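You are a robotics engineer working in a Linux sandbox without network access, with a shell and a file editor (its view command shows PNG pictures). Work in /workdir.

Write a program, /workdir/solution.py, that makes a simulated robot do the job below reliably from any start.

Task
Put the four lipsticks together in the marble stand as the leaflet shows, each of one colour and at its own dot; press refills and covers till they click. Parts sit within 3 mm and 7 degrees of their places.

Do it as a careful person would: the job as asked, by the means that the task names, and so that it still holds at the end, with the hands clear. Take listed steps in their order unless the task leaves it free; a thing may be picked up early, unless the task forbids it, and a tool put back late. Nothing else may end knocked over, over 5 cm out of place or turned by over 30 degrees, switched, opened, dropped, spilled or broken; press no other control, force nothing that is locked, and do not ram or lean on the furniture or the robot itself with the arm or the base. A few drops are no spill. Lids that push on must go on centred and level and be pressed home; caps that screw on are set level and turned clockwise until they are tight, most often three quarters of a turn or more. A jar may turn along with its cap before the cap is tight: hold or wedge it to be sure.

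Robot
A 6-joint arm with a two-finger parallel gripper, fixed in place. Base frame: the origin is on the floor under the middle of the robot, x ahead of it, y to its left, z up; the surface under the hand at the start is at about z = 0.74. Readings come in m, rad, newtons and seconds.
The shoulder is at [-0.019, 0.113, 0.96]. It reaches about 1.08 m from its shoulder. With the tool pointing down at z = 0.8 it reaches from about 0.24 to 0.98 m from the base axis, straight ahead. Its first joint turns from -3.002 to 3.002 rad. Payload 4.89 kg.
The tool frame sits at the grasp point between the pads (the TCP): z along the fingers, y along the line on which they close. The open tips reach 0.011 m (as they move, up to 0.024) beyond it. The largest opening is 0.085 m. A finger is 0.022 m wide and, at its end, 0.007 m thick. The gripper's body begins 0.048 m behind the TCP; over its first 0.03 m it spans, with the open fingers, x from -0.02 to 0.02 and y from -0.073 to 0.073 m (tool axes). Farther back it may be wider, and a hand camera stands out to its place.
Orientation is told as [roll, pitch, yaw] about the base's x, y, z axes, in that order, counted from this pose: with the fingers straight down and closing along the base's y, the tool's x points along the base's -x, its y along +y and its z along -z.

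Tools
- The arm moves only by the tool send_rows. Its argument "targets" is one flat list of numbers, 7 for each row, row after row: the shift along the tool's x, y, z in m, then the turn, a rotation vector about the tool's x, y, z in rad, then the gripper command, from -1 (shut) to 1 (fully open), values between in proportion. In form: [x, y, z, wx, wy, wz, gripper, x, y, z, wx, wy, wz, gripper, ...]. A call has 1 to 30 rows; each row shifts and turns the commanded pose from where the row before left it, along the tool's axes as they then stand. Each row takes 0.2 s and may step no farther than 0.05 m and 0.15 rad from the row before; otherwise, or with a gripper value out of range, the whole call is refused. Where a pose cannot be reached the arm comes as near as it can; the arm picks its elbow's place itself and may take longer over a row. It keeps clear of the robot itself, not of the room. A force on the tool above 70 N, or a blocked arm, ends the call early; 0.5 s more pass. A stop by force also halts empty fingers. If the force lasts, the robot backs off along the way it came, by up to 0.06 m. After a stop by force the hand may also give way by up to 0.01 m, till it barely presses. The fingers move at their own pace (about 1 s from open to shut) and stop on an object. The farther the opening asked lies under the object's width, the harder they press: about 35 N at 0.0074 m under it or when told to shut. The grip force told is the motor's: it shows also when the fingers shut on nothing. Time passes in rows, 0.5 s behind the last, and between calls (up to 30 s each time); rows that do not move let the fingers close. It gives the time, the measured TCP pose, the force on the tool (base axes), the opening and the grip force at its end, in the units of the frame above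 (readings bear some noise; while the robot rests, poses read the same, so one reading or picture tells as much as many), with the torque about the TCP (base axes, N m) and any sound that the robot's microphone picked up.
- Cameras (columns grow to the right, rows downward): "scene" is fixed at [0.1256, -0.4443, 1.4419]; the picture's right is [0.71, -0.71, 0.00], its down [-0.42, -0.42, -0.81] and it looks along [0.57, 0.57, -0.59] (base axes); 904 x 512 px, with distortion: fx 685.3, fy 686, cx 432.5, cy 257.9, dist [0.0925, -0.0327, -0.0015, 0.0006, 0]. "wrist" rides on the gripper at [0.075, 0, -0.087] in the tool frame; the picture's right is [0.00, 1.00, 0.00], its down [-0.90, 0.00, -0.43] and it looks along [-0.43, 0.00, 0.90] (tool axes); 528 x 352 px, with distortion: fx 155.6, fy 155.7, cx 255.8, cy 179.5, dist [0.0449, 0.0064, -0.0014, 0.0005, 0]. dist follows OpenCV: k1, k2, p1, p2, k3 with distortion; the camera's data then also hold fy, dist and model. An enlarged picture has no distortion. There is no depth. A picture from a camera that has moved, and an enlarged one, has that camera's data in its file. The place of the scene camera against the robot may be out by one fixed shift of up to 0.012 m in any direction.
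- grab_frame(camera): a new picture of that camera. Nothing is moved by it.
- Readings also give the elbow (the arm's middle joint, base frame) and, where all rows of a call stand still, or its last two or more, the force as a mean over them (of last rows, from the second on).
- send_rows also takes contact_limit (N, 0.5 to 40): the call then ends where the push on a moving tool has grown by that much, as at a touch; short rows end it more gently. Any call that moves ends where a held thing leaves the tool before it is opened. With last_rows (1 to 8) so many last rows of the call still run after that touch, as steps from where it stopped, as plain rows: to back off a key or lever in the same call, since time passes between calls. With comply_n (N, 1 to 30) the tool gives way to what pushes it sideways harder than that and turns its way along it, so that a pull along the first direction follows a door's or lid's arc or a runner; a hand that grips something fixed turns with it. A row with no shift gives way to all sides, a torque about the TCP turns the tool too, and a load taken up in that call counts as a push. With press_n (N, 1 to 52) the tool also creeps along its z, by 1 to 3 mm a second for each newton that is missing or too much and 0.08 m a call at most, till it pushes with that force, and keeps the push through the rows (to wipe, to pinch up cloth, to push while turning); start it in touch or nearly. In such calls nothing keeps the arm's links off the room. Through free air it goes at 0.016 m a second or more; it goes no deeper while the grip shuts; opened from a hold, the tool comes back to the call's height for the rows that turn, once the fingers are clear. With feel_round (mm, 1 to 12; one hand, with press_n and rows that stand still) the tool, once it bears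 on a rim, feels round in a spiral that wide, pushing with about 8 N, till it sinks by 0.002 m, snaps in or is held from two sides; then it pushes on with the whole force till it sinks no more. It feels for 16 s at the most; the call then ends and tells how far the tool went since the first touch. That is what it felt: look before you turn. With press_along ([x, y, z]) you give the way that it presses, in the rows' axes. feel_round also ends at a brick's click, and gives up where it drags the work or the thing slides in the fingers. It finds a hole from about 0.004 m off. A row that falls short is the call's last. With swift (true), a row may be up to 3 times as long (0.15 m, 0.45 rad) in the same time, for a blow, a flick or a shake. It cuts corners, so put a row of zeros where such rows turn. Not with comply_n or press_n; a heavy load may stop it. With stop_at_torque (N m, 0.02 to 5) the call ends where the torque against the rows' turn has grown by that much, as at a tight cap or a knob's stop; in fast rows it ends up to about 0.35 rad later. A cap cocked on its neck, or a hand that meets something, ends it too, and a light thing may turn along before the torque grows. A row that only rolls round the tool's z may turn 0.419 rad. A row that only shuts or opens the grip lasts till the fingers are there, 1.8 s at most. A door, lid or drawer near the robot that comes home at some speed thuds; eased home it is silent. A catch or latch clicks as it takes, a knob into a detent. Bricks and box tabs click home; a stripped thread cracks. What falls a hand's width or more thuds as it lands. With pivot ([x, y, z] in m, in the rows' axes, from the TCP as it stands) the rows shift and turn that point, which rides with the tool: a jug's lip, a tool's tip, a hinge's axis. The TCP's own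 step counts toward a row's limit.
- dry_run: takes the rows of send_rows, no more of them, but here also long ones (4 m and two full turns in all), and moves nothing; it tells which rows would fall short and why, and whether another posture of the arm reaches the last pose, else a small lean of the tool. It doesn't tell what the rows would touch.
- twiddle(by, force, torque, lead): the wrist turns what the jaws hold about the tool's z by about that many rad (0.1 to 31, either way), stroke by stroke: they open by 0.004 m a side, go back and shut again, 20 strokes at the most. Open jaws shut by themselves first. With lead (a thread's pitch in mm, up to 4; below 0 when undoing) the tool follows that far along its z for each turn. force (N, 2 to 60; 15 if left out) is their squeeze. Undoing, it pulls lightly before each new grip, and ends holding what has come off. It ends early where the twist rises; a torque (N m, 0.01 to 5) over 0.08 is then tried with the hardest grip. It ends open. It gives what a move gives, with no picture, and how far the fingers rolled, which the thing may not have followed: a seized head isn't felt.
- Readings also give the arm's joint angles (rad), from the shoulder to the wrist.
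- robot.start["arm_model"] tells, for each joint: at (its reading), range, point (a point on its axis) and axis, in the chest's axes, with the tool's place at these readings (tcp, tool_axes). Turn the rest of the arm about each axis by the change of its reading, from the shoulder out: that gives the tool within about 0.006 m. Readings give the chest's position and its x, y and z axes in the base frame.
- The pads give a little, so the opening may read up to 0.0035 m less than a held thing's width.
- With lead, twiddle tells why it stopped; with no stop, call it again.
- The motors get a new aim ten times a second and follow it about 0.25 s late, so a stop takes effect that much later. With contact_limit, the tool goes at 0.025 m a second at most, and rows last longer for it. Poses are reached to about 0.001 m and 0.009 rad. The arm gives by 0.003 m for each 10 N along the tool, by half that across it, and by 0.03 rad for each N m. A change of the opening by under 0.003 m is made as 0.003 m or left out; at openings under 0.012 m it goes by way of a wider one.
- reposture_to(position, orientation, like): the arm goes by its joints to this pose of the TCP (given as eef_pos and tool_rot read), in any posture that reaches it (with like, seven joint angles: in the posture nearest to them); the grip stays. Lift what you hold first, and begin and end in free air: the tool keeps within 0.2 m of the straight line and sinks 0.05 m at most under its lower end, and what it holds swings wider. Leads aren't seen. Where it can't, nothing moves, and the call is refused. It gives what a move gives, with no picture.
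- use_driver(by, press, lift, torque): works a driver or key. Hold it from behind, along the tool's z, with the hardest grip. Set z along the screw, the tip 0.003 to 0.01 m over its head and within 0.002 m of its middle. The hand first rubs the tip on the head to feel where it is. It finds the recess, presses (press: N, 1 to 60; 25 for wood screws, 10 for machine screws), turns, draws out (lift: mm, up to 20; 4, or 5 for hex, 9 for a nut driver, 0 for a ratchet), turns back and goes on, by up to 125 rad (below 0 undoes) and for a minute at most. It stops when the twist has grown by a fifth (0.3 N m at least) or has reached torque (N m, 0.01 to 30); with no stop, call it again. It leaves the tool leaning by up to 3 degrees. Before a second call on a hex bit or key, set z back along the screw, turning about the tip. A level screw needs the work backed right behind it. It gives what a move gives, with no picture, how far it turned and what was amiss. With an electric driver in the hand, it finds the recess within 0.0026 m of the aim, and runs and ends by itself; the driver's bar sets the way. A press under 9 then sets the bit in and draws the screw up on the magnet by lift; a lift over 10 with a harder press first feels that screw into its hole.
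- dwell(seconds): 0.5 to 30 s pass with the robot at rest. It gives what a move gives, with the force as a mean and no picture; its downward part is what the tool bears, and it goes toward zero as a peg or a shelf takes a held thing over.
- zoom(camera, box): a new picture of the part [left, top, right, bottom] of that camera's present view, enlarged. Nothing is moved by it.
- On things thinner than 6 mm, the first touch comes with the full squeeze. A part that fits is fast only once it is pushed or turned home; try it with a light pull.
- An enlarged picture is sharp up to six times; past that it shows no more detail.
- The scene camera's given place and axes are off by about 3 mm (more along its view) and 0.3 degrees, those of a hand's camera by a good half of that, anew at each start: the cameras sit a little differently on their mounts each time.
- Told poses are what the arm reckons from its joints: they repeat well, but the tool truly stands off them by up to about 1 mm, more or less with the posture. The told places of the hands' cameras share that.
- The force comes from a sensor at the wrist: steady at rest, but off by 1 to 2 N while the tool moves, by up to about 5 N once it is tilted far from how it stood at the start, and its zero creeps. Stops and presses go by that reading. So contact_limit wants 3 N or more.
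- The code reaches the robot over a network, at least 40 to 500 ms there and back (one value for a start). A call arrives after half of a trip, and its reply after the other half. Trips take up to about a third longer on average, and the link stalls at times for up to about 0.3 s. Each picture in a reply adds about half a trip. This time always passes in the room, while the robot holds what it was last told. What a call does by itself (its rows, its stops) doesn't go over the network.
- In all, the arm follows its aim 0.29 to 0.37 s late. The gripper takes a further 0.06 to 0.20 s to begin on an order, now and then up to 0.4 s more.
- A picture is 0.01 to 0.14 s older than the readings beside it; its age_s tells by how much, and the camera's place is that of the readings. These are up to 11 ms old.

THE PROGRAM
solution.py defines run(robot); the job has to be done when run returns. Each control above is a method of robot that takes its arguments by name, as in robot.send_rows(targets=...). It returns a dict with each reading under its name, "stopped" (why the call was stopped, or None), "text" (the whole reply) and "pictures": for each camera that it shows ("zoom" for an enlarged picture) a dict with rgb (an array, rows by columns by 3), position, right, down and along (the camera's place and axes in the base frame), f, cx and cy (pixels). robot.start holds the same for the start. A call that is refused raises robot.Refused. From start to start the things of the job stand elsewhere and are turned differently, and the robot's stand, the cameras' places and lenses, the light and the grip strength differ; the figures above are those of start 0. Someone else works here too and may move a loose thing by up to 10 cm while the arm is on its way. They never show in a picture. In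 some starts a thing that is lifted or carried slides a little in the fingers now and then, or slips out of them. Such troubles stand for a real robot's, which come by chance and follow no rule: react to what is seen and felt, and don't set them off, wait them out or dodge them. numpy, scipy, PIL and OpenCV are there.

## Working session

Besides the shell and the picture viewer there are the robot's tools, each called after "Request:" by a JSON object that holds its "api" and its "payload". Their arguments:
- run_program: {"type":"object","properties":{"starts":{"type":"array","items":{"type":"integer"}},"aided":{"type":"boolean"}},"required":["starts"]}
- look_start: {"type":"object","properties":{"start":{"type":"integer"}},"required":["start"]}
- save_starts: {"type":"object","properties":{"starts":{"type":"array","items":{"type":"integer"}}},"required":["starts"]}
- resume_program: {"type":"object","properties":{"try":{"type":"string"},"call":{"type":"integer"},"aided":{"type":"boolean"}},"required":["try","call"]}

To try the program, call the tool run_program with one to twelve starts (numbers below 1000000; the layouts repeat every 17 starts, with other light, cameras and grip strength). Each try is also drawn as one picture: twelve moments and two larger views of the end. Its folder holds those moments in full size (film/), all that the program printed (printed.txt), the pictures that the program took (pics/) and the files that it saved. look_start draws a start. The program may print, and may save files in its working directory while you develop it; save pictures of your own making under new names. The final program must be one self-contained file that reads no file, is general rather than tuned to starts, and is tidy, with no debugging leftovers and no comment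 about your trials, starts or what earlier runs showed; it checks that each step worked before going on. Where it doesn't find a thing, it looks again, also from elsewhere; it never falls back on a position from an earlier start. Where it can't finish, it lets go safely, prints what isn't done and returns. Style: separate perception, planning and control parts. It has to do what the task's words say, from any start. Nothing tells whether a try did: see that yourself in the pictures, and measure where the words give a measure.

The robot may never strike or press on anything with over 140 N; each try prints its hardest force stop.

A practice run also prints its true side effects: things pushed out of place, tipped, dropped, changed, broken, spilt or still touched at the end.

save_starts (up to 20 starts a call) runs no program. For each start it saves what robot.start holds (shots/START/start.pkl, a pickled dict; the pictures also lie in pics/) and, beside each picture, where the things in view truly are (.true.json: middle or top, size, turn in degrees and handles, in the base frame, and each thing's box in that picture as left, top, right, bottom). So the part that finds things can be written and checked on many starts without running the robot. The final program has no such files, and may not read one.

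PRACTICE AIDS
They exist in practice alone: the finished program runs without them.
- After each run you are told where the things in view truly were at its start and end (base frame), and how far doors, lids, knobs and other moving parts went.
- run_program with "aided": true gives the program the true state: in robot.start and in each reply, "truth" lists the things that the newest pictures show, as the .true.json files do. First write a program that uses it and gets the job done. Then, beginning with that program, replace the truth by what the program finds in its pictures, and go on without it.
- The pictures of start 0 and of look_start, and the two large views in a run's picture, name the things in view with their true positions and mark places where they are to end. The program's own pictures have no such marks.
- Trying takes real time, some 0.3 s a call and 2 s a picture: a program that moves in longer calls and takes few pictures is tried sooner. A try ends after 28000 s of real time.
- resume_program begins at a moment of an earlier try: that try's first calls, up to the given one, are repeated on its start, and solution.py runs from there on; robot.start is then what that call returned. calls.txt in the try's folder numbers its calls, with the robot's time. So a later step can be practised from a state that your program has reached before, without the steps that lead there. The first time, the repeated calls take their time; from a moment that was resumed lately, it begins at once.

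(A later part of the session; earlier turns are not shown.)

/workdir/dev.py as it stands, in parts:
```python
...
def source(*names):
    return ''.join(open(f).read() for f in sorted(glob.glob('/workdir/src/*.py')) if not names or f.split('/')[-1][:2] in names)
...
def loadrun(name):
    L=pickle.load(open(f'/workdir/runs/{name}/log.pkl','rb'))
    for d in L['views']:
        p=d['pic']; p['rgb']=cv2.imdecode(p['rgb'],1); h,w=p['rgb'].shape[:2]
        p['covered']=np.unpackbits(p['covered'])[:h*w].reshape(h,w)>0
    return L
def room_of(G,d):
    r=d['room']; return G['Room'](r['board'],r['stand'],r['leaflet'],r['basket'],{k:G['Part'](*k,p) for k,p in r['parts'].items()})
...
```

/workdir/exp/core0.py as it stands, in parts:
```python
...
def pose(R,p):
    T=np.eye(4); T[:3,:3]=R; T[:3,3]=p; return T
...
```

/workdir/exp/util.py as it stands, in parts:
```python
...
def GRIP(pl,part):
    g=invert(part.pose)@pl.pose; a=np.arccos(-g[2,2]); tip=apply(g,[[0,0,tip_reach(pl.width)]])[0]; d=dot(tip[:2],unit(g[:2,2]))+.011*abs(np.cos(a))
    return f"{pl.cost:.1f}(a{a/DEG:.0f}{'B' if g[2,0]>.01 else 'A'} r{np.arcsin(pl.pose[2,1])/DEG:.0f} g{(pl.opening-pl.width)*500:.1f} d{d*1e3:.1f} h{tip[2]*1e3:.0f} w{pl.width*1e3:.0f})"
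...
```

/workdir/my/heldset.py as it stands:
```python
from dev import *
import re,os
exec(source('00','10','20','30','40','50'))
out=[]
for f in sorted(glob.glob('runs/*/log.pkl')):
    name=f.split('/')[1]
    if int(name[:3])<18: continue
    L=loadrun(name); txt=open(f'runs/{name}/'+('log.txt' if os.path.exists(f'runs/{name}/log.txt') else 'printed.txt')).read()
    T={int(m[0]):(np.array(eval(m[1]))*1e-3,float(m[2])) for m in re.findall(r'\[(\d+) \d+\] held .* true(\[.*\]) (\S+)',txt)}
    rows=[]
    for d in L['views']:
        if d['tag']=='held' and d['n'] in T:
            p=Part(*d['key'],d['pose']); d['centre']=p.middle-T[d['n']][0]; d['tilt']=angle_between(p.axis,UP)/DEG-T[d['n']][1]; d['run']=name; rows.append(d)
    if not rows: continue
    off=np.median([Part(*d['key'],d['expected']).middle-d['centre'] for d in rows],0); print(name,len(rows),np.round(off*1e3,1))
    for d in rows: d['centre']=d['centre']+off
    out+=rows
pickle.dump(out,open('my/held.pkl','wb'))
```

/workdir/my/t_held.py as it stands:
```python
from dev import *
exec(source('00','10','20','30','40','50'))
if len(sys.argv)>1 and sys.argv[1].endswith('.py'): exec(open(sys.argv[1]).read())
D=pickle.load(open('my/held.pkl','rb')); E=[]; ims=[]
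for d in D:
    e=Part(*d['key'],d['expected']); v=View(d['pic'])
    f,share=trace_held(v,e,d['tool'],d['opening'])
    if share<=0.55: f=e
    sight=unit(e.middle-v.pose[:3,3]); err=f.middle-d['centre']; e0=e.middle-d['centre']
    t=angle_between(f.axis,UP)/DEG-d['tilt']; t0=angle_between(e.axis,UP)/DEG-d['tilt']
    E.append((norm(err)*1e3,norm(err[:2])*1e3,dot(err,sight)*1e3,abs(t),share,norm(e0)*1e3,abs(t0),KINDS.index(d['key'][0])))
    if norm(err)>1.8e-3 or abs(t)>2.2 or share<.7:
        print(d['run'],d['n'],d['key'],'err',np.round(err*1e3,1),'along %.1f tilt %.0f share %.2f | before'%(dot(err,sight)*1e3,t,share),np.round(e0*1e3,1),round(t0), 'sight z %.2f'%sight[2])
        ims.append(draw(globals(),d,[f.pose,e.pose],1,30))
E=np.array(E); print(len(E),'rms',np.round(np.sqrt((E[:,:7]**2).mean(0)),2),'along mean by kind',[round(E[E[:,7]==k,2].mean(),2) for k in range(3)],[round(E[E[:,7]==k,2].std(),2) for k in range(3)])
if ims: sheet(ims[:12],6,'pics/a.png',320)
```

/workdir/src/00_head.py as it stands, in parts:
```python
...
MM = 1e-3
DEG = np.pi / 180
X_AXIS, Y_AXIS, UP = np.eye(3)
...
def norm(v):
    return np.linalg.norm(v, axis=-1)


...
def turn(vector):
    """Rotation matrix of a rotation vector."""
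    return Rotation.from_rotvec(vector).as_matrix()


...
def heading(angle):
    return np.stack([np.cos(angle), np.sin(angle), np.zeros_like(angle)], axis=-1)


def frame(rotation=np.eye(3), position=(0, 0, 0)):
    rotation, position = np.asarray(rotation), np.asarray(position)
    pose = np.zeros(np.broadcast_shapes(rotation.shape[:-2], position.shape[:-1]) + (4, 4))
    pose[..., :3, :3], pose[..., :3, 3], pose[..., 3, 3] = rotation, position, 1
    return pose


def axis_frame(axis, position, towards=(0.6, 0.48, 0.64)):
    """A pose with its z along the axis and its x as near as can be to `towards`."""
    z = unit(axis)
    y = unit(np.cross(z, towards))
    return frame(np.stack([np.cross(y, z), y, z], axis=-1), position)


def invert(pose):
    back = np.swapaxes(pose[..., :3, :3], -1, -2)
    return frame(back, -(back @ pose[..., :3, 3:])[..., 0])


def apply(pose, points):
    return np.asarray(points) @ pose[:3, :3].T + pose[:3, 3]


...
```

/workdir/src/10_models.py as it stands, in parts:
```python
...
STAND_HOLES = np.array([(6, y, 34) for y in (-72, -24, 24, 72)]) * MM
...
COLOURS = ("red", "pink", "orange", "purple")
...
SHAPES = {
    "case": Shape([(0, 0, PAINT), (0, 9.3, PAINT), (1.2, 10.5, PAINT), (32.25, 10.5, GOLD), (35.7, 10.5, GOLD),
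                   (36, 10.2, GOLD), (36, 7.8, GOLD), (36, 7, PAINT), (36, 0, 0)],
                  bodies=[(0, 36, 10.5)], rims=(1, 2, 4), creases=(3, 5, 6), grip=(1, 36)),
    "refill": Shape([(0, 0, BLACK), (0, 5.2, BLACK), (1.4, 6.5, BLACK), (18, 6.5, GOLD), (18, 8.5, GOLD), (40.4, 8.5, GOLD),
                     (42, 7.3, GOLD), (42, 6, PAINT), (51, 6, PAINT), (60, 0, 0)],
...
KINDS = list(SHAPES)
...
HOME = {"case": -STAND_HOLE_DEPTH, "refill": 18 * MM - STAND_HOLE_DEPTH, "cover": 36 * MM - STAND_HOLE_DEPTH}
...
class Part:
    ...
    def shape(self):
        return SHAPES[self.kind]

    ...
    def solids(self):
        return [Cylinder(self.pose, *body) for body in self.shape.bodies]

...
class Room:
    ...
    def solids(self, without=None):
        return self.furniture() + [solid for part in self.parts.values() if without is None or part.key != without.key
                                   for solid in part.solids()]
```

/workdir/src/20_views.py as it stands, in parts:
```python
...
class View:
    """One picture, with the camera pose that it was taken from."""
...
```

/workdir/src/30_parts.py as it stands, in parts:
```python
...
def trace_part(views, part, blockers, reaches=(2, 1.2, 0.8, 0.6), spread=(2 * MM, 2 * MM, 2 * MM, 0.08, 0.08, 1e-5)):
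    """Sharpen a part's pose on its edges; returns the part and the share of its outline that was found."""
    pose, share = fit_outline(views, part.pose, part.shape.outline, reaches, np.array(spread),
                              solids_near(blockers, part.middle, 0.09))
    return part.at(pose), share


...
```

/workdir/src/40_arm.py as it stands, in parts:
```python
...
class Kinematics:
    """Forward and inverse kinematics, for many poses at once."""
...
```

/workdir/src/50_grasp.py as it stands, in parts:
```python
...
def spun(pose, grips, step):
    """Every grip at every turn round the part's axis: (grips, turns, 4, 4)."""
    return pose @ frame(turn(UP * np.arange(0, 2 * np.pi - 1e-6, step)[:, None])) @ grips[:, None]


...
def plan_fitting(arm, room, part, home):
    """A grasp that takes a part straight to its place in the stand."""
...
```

View /workdir/runs/020_start11/film.png

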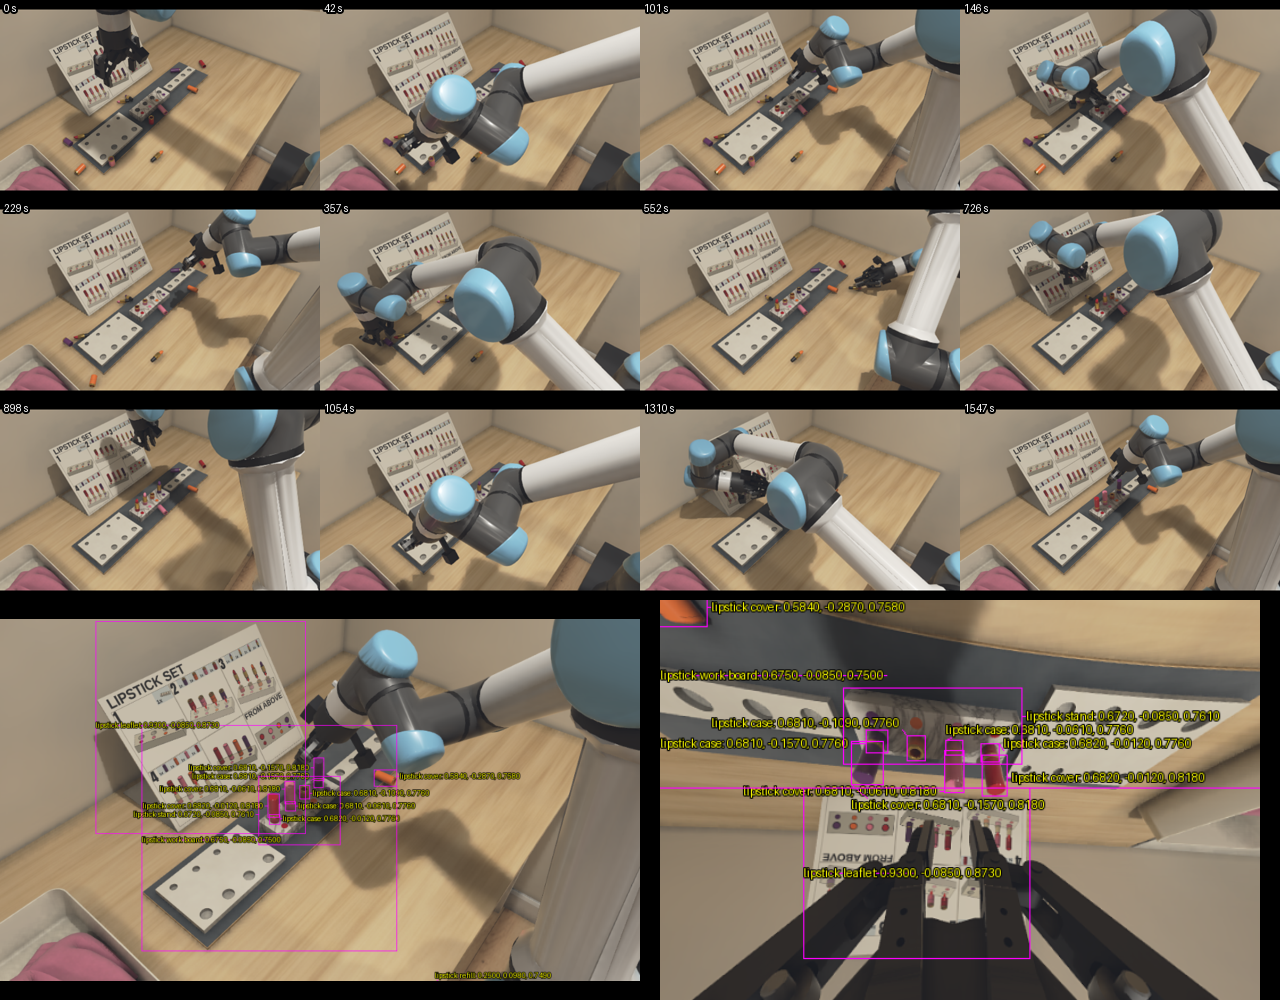

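```bash
cd /workdir && for s in 1 2; do grep -E -B1 -A5 "touch d" runs/020_start$s/log.txt | grep -E "touch|rolled|look" | cut -c1-130; done; for s in 0 6 7 12 13; do echo $s; grep -E -B4 -A3 "press \{\}" runs/020_start$s/log.txt | grep -E "held|over|slide|press" | cut -c1-120 | head -14; done
```

```text
[310 406] look refill-red d[0.0, 0.1, 0.0] 0.2deg true[0.1, -0.2, -0.0] 0
[312 410] touch d[-0.6, -0.7, -0.9] 0.4deg [0.3, 0.0, 0.4]
[313 413] rolled d[0.1, -19.1, -4.2] 0.0deg d[-0.6, -0.3, -0.9] 0.4deg [0.1, -1.1, 4.5]
[322 424] look refill-red d[-0.3, -0.9, 0.0] 0.3deg true[-0.1, -0.5, 1.0] 0
[326 430] look refill-red d[0.2, 0.2, 0.0] 0.5deg true[0.1, -0.5, 1.0] 0
[328 434] touch d[0.2, -0.0, -0.8] 0.2deg [-0.4, 0.5, -0.1]
[329 438] rolled d[0.2, -31.0, -5.5] 0.0deg d[0.4, -0.2, -0.9] 0.4deg [-1.9, -1.3, 5.1]
[342 450] look refill-red d[0.2, -0.9, 0.0] 0.0deg true[0.3, 0.1, 1.0] 0
0
[77 68] held d[0.1, 0.1, 0.8] 0.2deg 0.94 0.0203 true[0.8, 0.2, -0.2] 0
[80 72] over d[0.7, 0.3, -0.5] 0.2deg true[-0.6, 0.5, 0.1] 0
[81 73] slide 16.81 [0.6, 0.2] [-0.2, 0.0, -0.2]
[82 75] press {} 16.71 [0.7, 0.1] [-1.6, 0.0, 7.6]
[83 76] slide 16.71 [0.7, -0.0] [0.1, -0.1, 0.5]
[84 80]    ! ['the tool went since the first touch: [-0.0006, 0.0007, -0.0159]', 'stopped in row 5: it sank and bears ag
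[84 80] press {'feel_round': 4} 1.01 [0.1, 0.5] [-0.8, 0.0, 0.9]
[108 115] held d[0.2, -0.0, -0.7] 0.5deg 0.92 0.0208 true[0.6, -0.5, -1.5] -1
[111 119] over d[0.6, 0.0, -0.0] 0.1deg true[0.2, 0.4, -0.9] 0
[112 120] slide 14.57 [0.0, -0.1] [-0.3, 0.1, -0.6]
[113 122] press {} 7.37 [-0.2, 0.1] [0.1, 0.1, -0.7]
[114 124] slide -0.43 [-0.1, 0.2] [-0.7, 0.2, 1.3]
[464 635] held d[1.7, -0.6, -0.0] 0.4deg 0.95 0.0208 true[1.3, 0.2, -0.6] 0
[467 639] over d[-0.2, 0.2, 0.1] 0.1deg true[1.8, -0.6, -0.2] 0
6
[83 77] held d[0.0, -0.3, -1.3] 0.4deg 0.96 0.0204 true[0.3, -0.7, -0.7] -1
[86 82] over d[-0.3, -0.3, -0.5] 0.1deg true[-1.7, 0.4, -0.1] 0
[87 83] slide 15.33 [-0.6, 0.3] [-1.2, 0.7, -0.3]
[88 85] press {} 3.83 [-0.6, 0.7] [-3.3, 0.5, 1.5]
[89 86] slide 0.43 [-0.6, 0.3] [-0.8, 0.1, 1.5]
[112 123] held d[0.1, 1.0, 1.1] 0.2deg 0.94 0.0204 true[0.3, -0.5, -0.2] 0
[115 127] over d[0.4, -0.2, 0.1] 0.2deg true[0.2, 1.8, 0.4] 0
[116 129] slide 14.99 [0.1, 0.5] [0.2, 1.0, -1.2]
[117 130] press {} 3.29 [-0.1, 0.5] [0.5, 2.6, 1.9]
[118 132] slide 0.99 [-0.2, 0.4] [0.2, 0.2, 0.9]
[170 218] held d[0.9, -0.5, -0.4] 0.6deg 1.00 0.0208 true[0.8, -0.0, -1.1] -0
[173 222] over d[-0.2, -0.2, 0.2] 0.2deg true[1.7, -0.0, 0.6] -1
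[174 223] slide 15.50 [0.5, 0.3] [0.4, 0.7, -0.4]
[175 225] press {} 11.90 [0.6, 0.5] [3.3, 0.1, 1.2]
7
[258 294] held d[0.1, 0.1, -0.3] 0.1deg 0.97 0.0168 true[-0.1, 1.2, -1.5] 0
[261 297] over d[0.5, -0.4, 0.6] 0.2deg true[0.8, 1.4, 0.2] 0
[262 298] slide 19.49 [0.7, -0.5] [-0.1, 0.6, 1.3]
[263 300] press {} 19.19 [0.6, -0.6] [0.3, -0.5, 9.1]
[264 301] slide 19.29 [0.5, -0.5] [0.1, 0.4, 2.6]
[265 308]    ! ['the tool went since the first touch: [-0.0017, 0.0019, -0.0167]', 'stopped in row 5: it sank and bears 
[265 308] press {'feel_round': 5} 2.29 [-1.3, 1.6] [-0.3, 0.0, 2.6]
[322 399] held d[0.0, 0.1, -0.2] 0.0deg 0.98 0.0168 true[-0.6, 0.4, -0.8] 0
[325 402] over d[0.2, -0.2, -0.3] 0.1deg true[0.2, 1.7, 0.4] 0
[326 404] slide 8.52 [0.2, 0.4] [-0.1, -0.4, 0.6]
[327 406] press {} 2.22 [0.3, 0.4] [0.1, 1.4, 11.9]
[328 407] slide 1.62 [0.5, 0.4] [-0.7, 0.0, 1.3]
[474 627] held d[0.8, -1.6, -1.8] 2.4deg 1.00 0.0208 true[0.9, -1.5, -1.9] 1
[477 631] over d[0.1, -0.3, -0.3] 0.2deg true[1.2, -2.5, -1.5] -1
12
[81 80] held d[-0.5, -0.1, -0.8] 0.1deg 0.95 0.0208 true[0.4, -0.1, -0.8] 0
[84 85] over d[0.5, -0.1, 0.0] 0.2deg true[-1.2, 0.6, -0.5] 0
[85 86] slide 14.85 [-0.4, 0.1] [-0.9, -0.1, -0.7]
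[86 88] press {} 7.95 [-0.4, 0.0] [0.0, 0.4, 0.6]
[87 90] slide 0.35 [-0.4, 0.1] [-1.0, 0.0, 4.5]
[111 128] held d[1.0, 0.6, 0.5] 0.0deg 0.95 0.0208 true[-0.0, 0.0, -0.6] 0
[114 132] over d[-0.4, -0.2, 0.2] 0.1deg true[0.9, 0.4, 0.4] 0
[115 134] slide 15.12 [-0.1, 0.2] [-0.3, 0.7, -0.5]
[116 135] press {} 0.62 [-0.3, 0.1] [1.7, 1.6, 4.3]
[117 137] slide 0.52 [-0.2, 0.1] [-0.5, 0.1, 7.9]
[397 583] held d[1.6, 0.3, -0.3] 0.3deg 0.90 0.0208 true[1.7, 0.5, -1.3] 0
[400 587] over d[-0.1, 0.4, -0.7] 0.3deg true[3.0, 0.8, -0.6] -1
[401 590] slide 24.60 [-0.0, 0.6] [-0.3, -0.6, 1.3]
[402 592] press {} 24.00 [-0.0, 0.5] [0.1, -0.1, 10.2]
13
[78 79] held d[1.0, -0.1, -0.1] 0.2deg 0.98 0.0207 true[-0.5, 0.7, -0.2] 0
[81 84] over d[-0.3, 0.1, 0.2] 0.3deg true[1.0, 0.1, -0.1] 0
[82 86] slide 14.52 [0.3, 0.1] [0.4, -0.1, -0.1]
[83 88] press {} -0.18 [0.4, 0.1] [1.3, -2.0, 6.2]
[84 89] slide -0.18 [0.3, 0.3] [1.1, -2.1, 8.1]
[110 126] held d[2.6, 1.0, -9.1] 1.7deg 0.96 0.0207 true[0.2, 0.1, -0.7] -0
[113 131] over d[-0.3, -0.5, 0.2] 0.2deg true[1.7, 0.3, -0.3] 0
[114 132] slide 15.64 [0.1, -0.4] [0.2, 0.5, 0.8]
[115 134] press {} 15.14 [0.5, -0.1] [1.5, -0.7, 8.3]
[116 136] slide 14.64 [0.8, 0.0] [1.5, 0.6, 1.4]
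[117 153] press {'feel_round': 4} 7.54 [6.3, -1.9] [6.6, 8.1, 7.3]
[148 206] held d[0.1, 0.3, -1.5] 0.6deg 0.99 0.0207 true[-0.9, 0.2, -0.9] -1
[151 210] over d[-0.5, 0.6, 0.3] 0.3deg true[0.2, 0.1, 0.0] -1
[152 212] slide 14.83 [0.5, 0.6] [-0.1, 0.1, 0.5]
```

```bash
cd /workdir && grep -v -E "checked|height" runs/020_start13/log.txt | awk '/== case-pink 1/{p=1} /== case-orange/{p=0} p' | cut -c1-250; grep -E -A8 "^\[400 587" runs/020_start12/log.txt | cut -c1-150;  grep -E -A8 "^\[467 639" runs/020_start0/log.txt | cut -c1-150; grep -v -E "checked|height" runs/020_start0/log.txt | awk '/== case-orange 1/{p=1} /== case-purple/{p=0} p' | grep -E "==|grasp|held|laid|slide"| cut -c1-120
```

```text
[92 99] == case-pink 1
[98 107] look case-pink d[0.1, 0.3, 0.0] 0.0deg true[-0.7, 0.1, -0.5] 0
[102 112] look case-pink d[0.0, -0.0, 0.0] 0.0deg true[-0.7, 0.0, -0.5] 0
[102 112] grasp True 1.0(a45A r0 g5.0 d16.0 h29 w21)
[105 119] down d[0.4, -0.4, 0.0] 0.2deg [0.4, 0.3, 0.3]
[106 121] shut 0.0207 29.20 [0.2, 0.4, 0.9]
[110 126] held d[2.6, 1.0, -9.1] 1.7deg 0.96 0.0207 true[0.2, 0.1, -0.7] -0
[111 126] stand d[0.5, 0.2, -0.1] 0.0deg 0.98
[113 131] over d[-0.3, -0.5, 0.2] 0.2deg true[1.7, 0.3, -0.3] 0
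[114 132] slide 15.64 [0.1, -0.4] [0.2, 0.5, 0.8]
[115 134] press {} 15.14 [0.5, -0.1] [1.5, -0.7, 8.3]
[116 136] slide 14.64 [0.8, 0.0] [1.5, 0.6, 1.4]
[117 153]    ! ['the tool went since the first touch: [0.006, -0.0017, -0.0071]']
[117 153] press {'feel_round': 4} 7.54 [6.3, -1.9] [6.6, 8.1, 7.3]
[118 154] slide 7.24 [6.2, -2.0] [1.7, 0.5, 0.8]
[122 158] held d[-13.5, -0.4, 7.3] 24.5deg 1.00 0.0207 true[0.1, 0.4, -0.9] -3
[123 158] stand d[-0.1, 0.1, 0.1] 0.0deg 1.00
[126 164] held d[0.0, 0.0, 0.6] 1.8deg 0.90 0.0207 true[-0.5, -0.2, -0.9] -2
[128 170] laid d[0.4, 0.1, -0.4] 0.3deg [-1.1, -0.5, 0.4]
[130 173] == case-pink 2
[136 182] look case-pink d[-0.5, -1.0, 0.5] 0.5deg true[-1.2, 0.4, 0.0] 0
[140 190] look case-pink d[0.0, -0.0, 0.0] 0.0deg true[-1.2, 0.4, 0.0] 0
[140 190] grasp True 2.4(a60A r-0 g5.0 d9.1 h29 w21)
[143 197] down d[0.3, 0.1, -0.4] 0.2deg [-0.6, -0.4, 0.0]
[144 198] shut 0.0207 28.90 [-0.1, 0.1, -0.2]
[148 206] held d[0.1, 0.3, -1.5] 0.6deg 0.99 0.0207 true[-0.9, 0.2, -0.9] -1
[149 206] stand d[-0.0, -0.1, 0.1] 0.0deg 1.00
[151 210] over d[-0.5, 0.6, 0.3] 0.3deg true[0.2, 0.1, 0.0] -1
[152 212] slide 14.83 [0.5, 0.6] [-0.1, 0.1, 0.5]
[153 214] press {} 0.23 [0.5, 0.6] [2.4, -0.3, 4.0]
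[154 215] slide 0.23 [0.3, 0.4] [2.1, 2.0, 5.5]
[161 224] inspect d[-0.6, -0.1, -0.0] 0.0deg 1.00
[400 587] over d[-0.1, 0.4, -0.7] 0.3deg true[3.0, 0.8, -0.6] -1
[401 590] slide 24.60 [-0.0, 0.6] [-0.3, -0.6, 1.3]
[402 592] press {} 24.00 [-0.0, 0.5] [0.1, -0.1, 10.2]
[403 593] slide 24.20 [-0.0, 0.4] [0.0, -0.5, 2.1]
[404 604]    ! ['the tool went since the first touch: [0.0022, -0.0015, -0.0227]', 'stopped in row 5: it sank and bears again, or is held from two sid
[404 604] press {'feel_round': 4} 1.80 [2.3, -0.8] [-0.4, 0.4, 1.8]
[405 605] slide 1.40 [2.1, -0.8] [-0.3, 0.0, 6.1]
[406 607] push -0.40 [-0.4, -0.1, 10.9] False
[407 608] push -0.60 [-0.5, -0.1, 13.0] False
[467 639] over d[-0.2, 0.2, 0.1] 0.1deg true[1.8, -0.6, -0.2] 0
[468 642] slide 24.46 [-0.6, -0.3] [0.0, -0.3, 0.8]
[469 643] press {} 23.56 [-0.5, -0.4] [0.5, -0.8, 9.2]
[470 644] slide 22.86 [-0.5, -0.4] [0.1, -0.6, -1.0]
[471 663]    ! ['the tool went since the first touch: [-0.0007, -0.0001, -0.0008]']
[471 663] press {'feel_round': 4} 0.46 [-1.4, -0.5] [-0.4, -1.4, 6.5]
[472 665] slide 0.26 [-1.3, -0.2] [-0.2, -0.7, 8.5]
[473 666] push -0.40 [-0.3, -0.8, 10.5] False
[474 667] push -0.60 [-0.5, -0.6, 12.3] False
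[119 132] == case-orange 1
[129 145] grasp False 1.4(a90A r3 g5.0 d5.0 h17 w21)
[137 158] held d[0.0, -0.2, 0.0] 0.3deg 0.98 0.0208 true[0.7, 0.3, -0.2] 0
[139 163] laid d[0.3, 0.1, 0.1] 0.1deg [-0.2, -0.2, 0.3]
[141 166] == case-orange 2
[151 178] grasp False 1.3(a90B r2 g5.0 d5.0 h17 w21)
[159 189] held d[0.0, 0.8, 0.2] 0.1deg 0.94 0.0208 true[0.2, 1.0, -0.6] -0
[161 194] laid d[0.6, -0.0, 0.1] 0.1deg [0.3, 0.0, 0.6]
[163 198] == case-orange 3
[173 210] grasp False 1.3(a90A r-2 g5.0 d5.0 h17 w21)
[181 221] held d[-0.0, -0.8, 0.2] 0.2deg 0.95 0.0208 true[-0.3, 0.2, -0.6] 0
[183 225] laid d[-0.6, -0.2, 0.2] 0.2deg [-0.1, 0.0, 0.8]
[185 228] == case-orange 4
[195 240] grasp True 5.4(a75B r2 g5.0 d5.0 h32 w21)
[203 255] held d[0.3, -0.1, -0.9] 0.8deg 0.95 0.0208 true[0.6, -0.6, -1.5] -0
[207 262] slide -0.34 [-0.4, -0.4] [0.0, 0.0, 0.1]
```

```bash
cd /workdir && sed -i 's/if int(name\[:3\])<18: continue/if int(name[:3])<20: continue/' my/heldset.py && ./py my/heldset.py | tr '\n' ' ' && (./py my/t_held.py > my/o1.txt &
cat > my/t_insp.py <<'EOF'
from dev import *
exec(source('00','10','20','30','40','50'))
R={}
for s in (0,1,2,3,4,5,6,7,10,11,12,13):
    L=loadrun(f'020_start{s}')
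    for d in L['views']:
        if d['tag']=='stand' and d['pic']['rgb'].shape[1]>560:
            v=View(d['pic']); room=room_of(globals(),d); T=d['truth']
            for c in COLOURS:
                top=[k for k in KINDS if (k,c) in d['fitted']]
                for kind,pos in ([(top[-1],1)] if top else [])+([(KINDS[len(top)],0)] if len(top)<3 else []):
                    part=Part(kind,c,d['pose']@frame(position=STAND_HOLES[L['holes'][c]]+UP*HOME[kind]))
                    truly=any(x['name'].endswith(kind) and norm(part.middle-x['centre'])<.006 for x in T)
                    f,share=trace_part([v],part,room.solids(without=part),(2,1,.7),(.5*MM,.5*MM,2*MM,.01,.01,1e-5))
                    R.setdefault((kind,truly),[]).append((share,(f.middle-part.middle)[2]*1e3))
for k,a in sorted(R.items()):
    a=np.array(a); print(k,len(a),'share',np.round(np.percentile(a[:,0],[0,2,50,98,100]),2),'dz',np.round(np.percentile(a[:,1],[0,2,50,98,100]),1))
EOF
./py my/t_insp.py; wait); cat my/o1.txt
```

```text
020_start0 18 [ 0.4  0.1 -0.8] 020_start1 14 [0.4 0.4 0.1] 020_start10 15 [ 0.1 -0.4 -0.4] 020_start11 15 [ 0.5  0.5 -1. ] 020_start12 16 [ 0.1 -0.  -0.8] 020_start13 18 [-0.8  0.1  0.4] 020_start2 13 [ 1.1 -0.9 -1.4] 020_start3 21 [-0.6 -0.2 -1.1] 020_start4 15 [-0.1  0.7 -1.2] 020_start5 18 [-0.2 -0.1 -0.5] 020_start6 17 [ 0.1 -0.1 -0.7] 020_start7 16 [-0.5  0.1 -0.6] ('case', False) 74 share [0.26 0.27 0.37 0.51 0.54] dz [-1.5 -1.4 -0.9  0.   0.1]
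('case', True) 254 share [0.84 0.86 0.93 0.98 0.98] dz [-0.9 -0.9 -0.3  0.5  0.7]
('cover', False) 201 share [0.18 0.2  0.27 0.37 0.49] dz [-1.7 -1.4 -0.4  0.4  0.7]
('cover', True) 119 share [0.82 0.84 0.91 0.96 0.97] dz [-0.6 -0.6 -0.1  0.5  0.6]
('refill', False) 253 share [0.16 0.17 0.22 0.33 0.38] dz [0.2 0.3 0.8 1.7 1.9]
('refill', True) 201 share [0.82 0.84 0.95 1.   1.  ] dz [-0.7 -0.6  0.1  0.6  0.6]
020_start1 131 ('case', 'orange') err [ 0.4 -0.6 -2.1] along 1.2 tilt -0 share 0.94 | before [ 0.9 -1.  -1.3] 0 sight z -0.80
020_start1 284 ('refill', 'purple') err [ 0.5  0.4 -2.9] along 2.1 tilt -1 share 0.91 | before [ 1.3 -0.1 -2.5] -1 sight z -0.77
020_start11 280 ('case', 'purple') err [-0.4 -0.7 -0.2] along 0.6 tilt -3 share 0.87 | before [-0.4 -0.7  0.4] 1 sight z -0.87
020_start12 487 ('cover', 'orange') err [ 0.6  0.1 -0.5] along 0.7 tilt 3 share 0.91 | before [0.  0.7 0.3] 0 sight z -0.25
020_start13 122 ('case', 'pink') err [ 0.9  0.3 -1.3] along 1.3 tilt -3 share 1.00 | before [ 6.9  0.4 -6.9] -27 sight z -0.34
020_start13 262 ('refill', 'red') err [ 0.8 -0.6 -2. ] along 1.5 tilt 0 share 0.95 | before [-0.5 -0.5  0.9] -3 sight z -0.41
020_start13 301 ('refill', 'pink') err [-0.7 -0.2 -1.9] along 1.6 tilt 1 share 0.96 | before [-0.6  0.6 -1.9] 1 sight z -0.93
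020_start13 365 ('refill', 'purple') err [ 0.9  0.  -1.6] along 0.9 tilt -0 share 0.94 | before [ 1.2 -0.3 -1. ] 0 sight z -0.77
020_start13 543 ('cover', 'orange') err [ 0.   0.  -0.8] along 0.2 tilt 3 share 0.88 | before [0.8 0.3 1.5] -1 sight z -0.19
020_start2 385 ('refill', 'orange') err [-1.1  1.7 -0.6] along 0.4 tilt -1 share 0.98 | before [-1.   0.9 -1.1] 0 sight z -1.00
020_start3 969 ('cover', 'red') err [-0.3  0.8 -0.4] along 0.8 tilt 3 share 0.94 | before [-0.7  0.7  2.1] 0 sight z -0.26
020_start5 184 ('case', 'purple') err [-0.5  0.8 -3.7] along 3.8 tilt 3 share 0.98 | before [-0.5  1.3  0.3] 0 sight z -0.99
020_start5 469 ('cover', 'pink') err [ 2.6 -0.1 -0.6] along 2.7 tilt 0 share 0.99 | before [ 0.1 -0.3  0.8] 0 sight z -0.18
020_start6 271 ('refill', 'orange') err [-1.4 -0.4 -1.3] along 2.0 tilt -1 share 0.94 | before [ 1.1 -0.4 -0.7] 0 sight z -0.56
020_start7 474 ('cover', 'pink') err [ 1.4 -1.6 -1.3] along 2.1 tilt 1 share 1.00 | before [ 1.1 -0.9  0.5] -1 sight z -0.03
196 rms [1.06 0.71 0.71 0.69 0.95 1.5  2.08] along mean by kind [np.float64(0.25), np.float64(0.37), np.float64(0.2)] [np.float64(0.65), np.float64(0.61), np.float64(0.67)]
```

```bash
cd /workdir && cat > my/v7.py <<'EOF'
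from dev import *
exec(source('00','10','20','30','40','50')); exec(open('exp/util.py').read().split('def GRIP')[1].split('class Spy')[0].join(['def GRIP','']))
L=loadrun('020_start0'); arm=Kinematics(L['shoulder'])
d=[d for d in L['views'] if d['n']==195][-1]
room=room_of(globals(),d); part=Part(*d['key'],d['pose'])
home=room.stand@frame(position=STAND_HOLES[1]+UP*HOME['case'])
print(np.round(part.middle,3),np.round(part.axis,2),np.round(apply(invert(room.board),part.middle),3))
for k,p in room.parts.items(): print(k,np.round(norm(p.middle-part.middle),3),end=' ')
print()
spot=part.middle; bearing=np.arctan2(*(spot-arm.shoulder)[1::-1])
for kind in KINDS:
  home=room.stand@frame(position=STAND_HOLES[1]+UP*HOME[kind])
  for a in range(-180,180,30):
    ax=heading(np.array(bearing+a*DEG)); p=Part(kind,'orange',axis_frame(ax,spot-ax*SHAPES[kind].length/2)); t=time.time()
    pl=plan_fitting(arm,room,p,home); print(a,pl and GRIP(pl,p)[:8],end=' | ')
  print(time.time()-t)
EOF
./py my/v7.py; grep -h -A12 "laid" runs/020_start*/log.txt | grep -E "grasp" | awk '{print $4,substr($5,1,3)}' | sort | uniq -c | tr '\n' ' '
```

```text
[0.466 0.366 0.75 ] [-0.05 -1.    0.  ] [-0.26   0.301  0.011]
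('refill', 'red') 0.21 ('cover', 'red') 0.539 ('refill', 'pink') 0.545 ('cover', 'pink') 0.723 ('refill', 'orange') 0.244 ('cover', 'orange') 0.485 ('case', 'purple') 0.141 ('refill', 'purple') 0.407 ('cover', 'purple') 0.529 ('case', 'red') 0.352 ('case', 'pink') 0.385 ('case', 'orange') 0.0 
-180 5.5(a75B | -150 5.5(a75B | -120 5.5(a75B | -90 2.4(a60A | -60 5.5(a75B | -30 6.0(a75B | 0 5.9(a75B | 30 5.5(a75B | 60 5.5(a75B | 90 2.4(a60A | 120 5.5(a75B | 150 5.4(a75B | 0.1845402717590332
-180 None | -150 None | -120 None | -90 None | -60 None | -30 None | 0 None | 30 None | 60 None | 90 None | 120 None | 150 None | 0.0364537239074707
-180 None | -150 None | -120 None | -90 None | -60 None | -30 None | 0 None | 30 None | 60 None | 90 None | 120 None | 150 None | 0.08390402793884277
      2 False 1.3       1 True 1.5       2 True 1.6       3 True 1.7       3 True 1.8       1 True 1.9       3 True 2.4       4 True 2.5       1 True 2.6       1 True 2.7       2 True 2.8       2 True 2.9       4 True 3.0       6 True 3.1       1 True 3.2       2 True 3.6       1 True 3.7       1 True 3.8       1 True 4.0       1 True 5.4 
```

```bash
cd /workdir && cat > ed.py <<'EOF'
def sub(f,a,b):
    f=f'/workdir/src/{f}.py' if '/' not in f else f
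    s=open(f).read(); assert s.count(a)==1,(f,s.count(a),a); open(f,'w').write(s.replace(a,b))
def between(f,a,b,new):
    f=f'/workdir/src/{f}.py' if '/' not in f else f
    s=open(f).read(); i=s.index(a); j=s.index(b,i) if b else len(s); open(f,'w').write(s[:i]+new+s[j:])
EOF
python3 - <<'EOF'
from ed import *
sub('50_grasp','''    return pose @ frame(turn(UP * np.arange(0, 2 * np.pi - 1e-6, step)[:, None])) @ grips[:, None]''',
'''    square = axis_frame(pose[:3, 2], pose[:3, 3], UP + 1e-3 * X_AXIS)
    return square @ frame(turn(UP * np.arange(0, 2 * np.pi - 1e-6, step)[:, None])) @ grips[:, None]''')
EOF
./py my/v7.py | sed -n 3p; (./py my/t_plan.py 0 1 2 3 4 5 6 7 8 > my/p1.txt & ./py my/t_plan.py 9 10 11 12 13 14 15 16 > my/p2.txt; wait); cat my/p1.txt my/p2.txt
```

```text
-180 2.7(a60A | -150 2.4(a60A | -120 2.4(a60A | -90 2.4(a60A | -60 2.4(a60A | -30 2.4(a60A | 0 2.4(a60A | 30 2.4(a60A | 60 2.4(a60A | 90 2.4(a60A | 120 2.4(a60A | 150 2.7(a60A | 0.13953804969787598
0 15s caso: S1.2(a90Ar-0g5d5w21) refr: S3.1(a105Br20g5d5w13) refo:4.0(a45Br0g5d7w17) S3.1(a90Br10g5d3w17) covp: S1.2(a90Ar0g5d5w21)
1 11s refr: TNONE refp: S1.7(a105Br-0g5d5w17) covp: S2.5(a90Ar0g5d2w48) covp:5.3(a75Ar-10g5d3w21) S2.2(a90Ar0g5d2w48)
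2 15s refo: T5.0(a60Br-8g3d5w17) refp:4.5(a75Br0g2d5w17) S2.3(a75Br0g2d5w17) covo:4.5(a45Br10g5d5w21) S1.5(a90Ar0g5d6w48)
3 14s refp: S3.1(a90Ar0g2d5w17) refo: TNONE refp: S1.3(a105Br0g5d5w17)
4 15s refp:6.7(a75Br-10g5d3w17) S1.2(a90Br-0g5d5w17) covo: S2.5(a90Ar0g5d2w48)
5 12s caso: S1.3(a105Ar-0g5d5w21) casp: S2.4(a135Br-0g5d9w21) refo:5.8(a75Br-0g5d3w17) S3.9(a75Ar0g5d3w17) refp: S3.3(a90Br10g5d3w13)
6 11s refr: T5.9(a45Ar-8g3d5w13) refp: S1.9(a90Ar-0g5d5w13) refo: S4.6(a105Ar10g2d5w13) refp: S2.7(a90Ar10g5d3w17) covp: S2.3(a105Ar-10g5d5w21)
7 15s refr:5.9(a75Br-0g2d7w17) S4.7(a105Ar0g2d5w17) refp:4.6(a75Br-0g2d5w17) S2.7(a105Ar0g2d5w17) refo: S3.3(a75Ar-10g2d5w13)
8 18s refr: T5.9(a90Br-4g1d-0w17) refp: T5.0(a90Br24g3d-1w13) refo:6.5(a75Br30g5d3w17) S5.2(a75Br30g5d3w17)
9 13s refo:5.7(a75Br10g5d3w17) S2.1(a90Br-0g5d5w17)
10 12s refo: S2.2(a90Br-10g5d5w13) refp: S1.2(a90Ar0g5d5w17) covo: S2.1(a90Ar0g5d6w48) covp:4.8(a75Ar-10g5d5w21) S1.5(a90Ar0g5d6w48)
11 23s caso: S1.2(a90Ar0g5d5w21) casp: S1.8(a90Ar0g5d5w21) refp: S2.2(a105Ar10g5d5w17) refp: S1.2(a90Ar-0g5d5w17) covp: S1.2(a90Ar-0g5d5w21)
12 13s refr: S2.3(a105Br-10g5d5w17) refo: S2.4(a75Br0g5d5w13) covo: S1.8(a90Ar0g5d6w48)
13 21s refr: S2.7(a105Br10g5d7w13) refp: S2.1(a120Br0g5d7w17) refo: T6.2(a90Br20g1d1w13) covo: S1.5(a90Ar0g5d6w48) covp:7.0(a75Ar20g2d3w21) S2.2(a90Ar0g5d2w48)
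14 18s casr: S1.2(a90Ar0g5d5w21) refr:4.7(a75Br-0g2d5w17) S3.4(a75Br-0g2d5w17) refo: T5.6(a90Br-28g3d-1w17)
15 16s casp: S1.2(a90Ar0g5d5w21) refp: S1.2(a90Ar0g5d5w17) covp: S1.5(a90Ar0g5d6w48)
16 14s refr:4.9(a75Br0g5d3w17) S2.3(a90Ar-0g5d3w17) refo: T4.6(a90Ar24g3d-1w17) covp:7.8(a75Br20g2d3w21) S1.4(a105Br-0g5d5w21)
```

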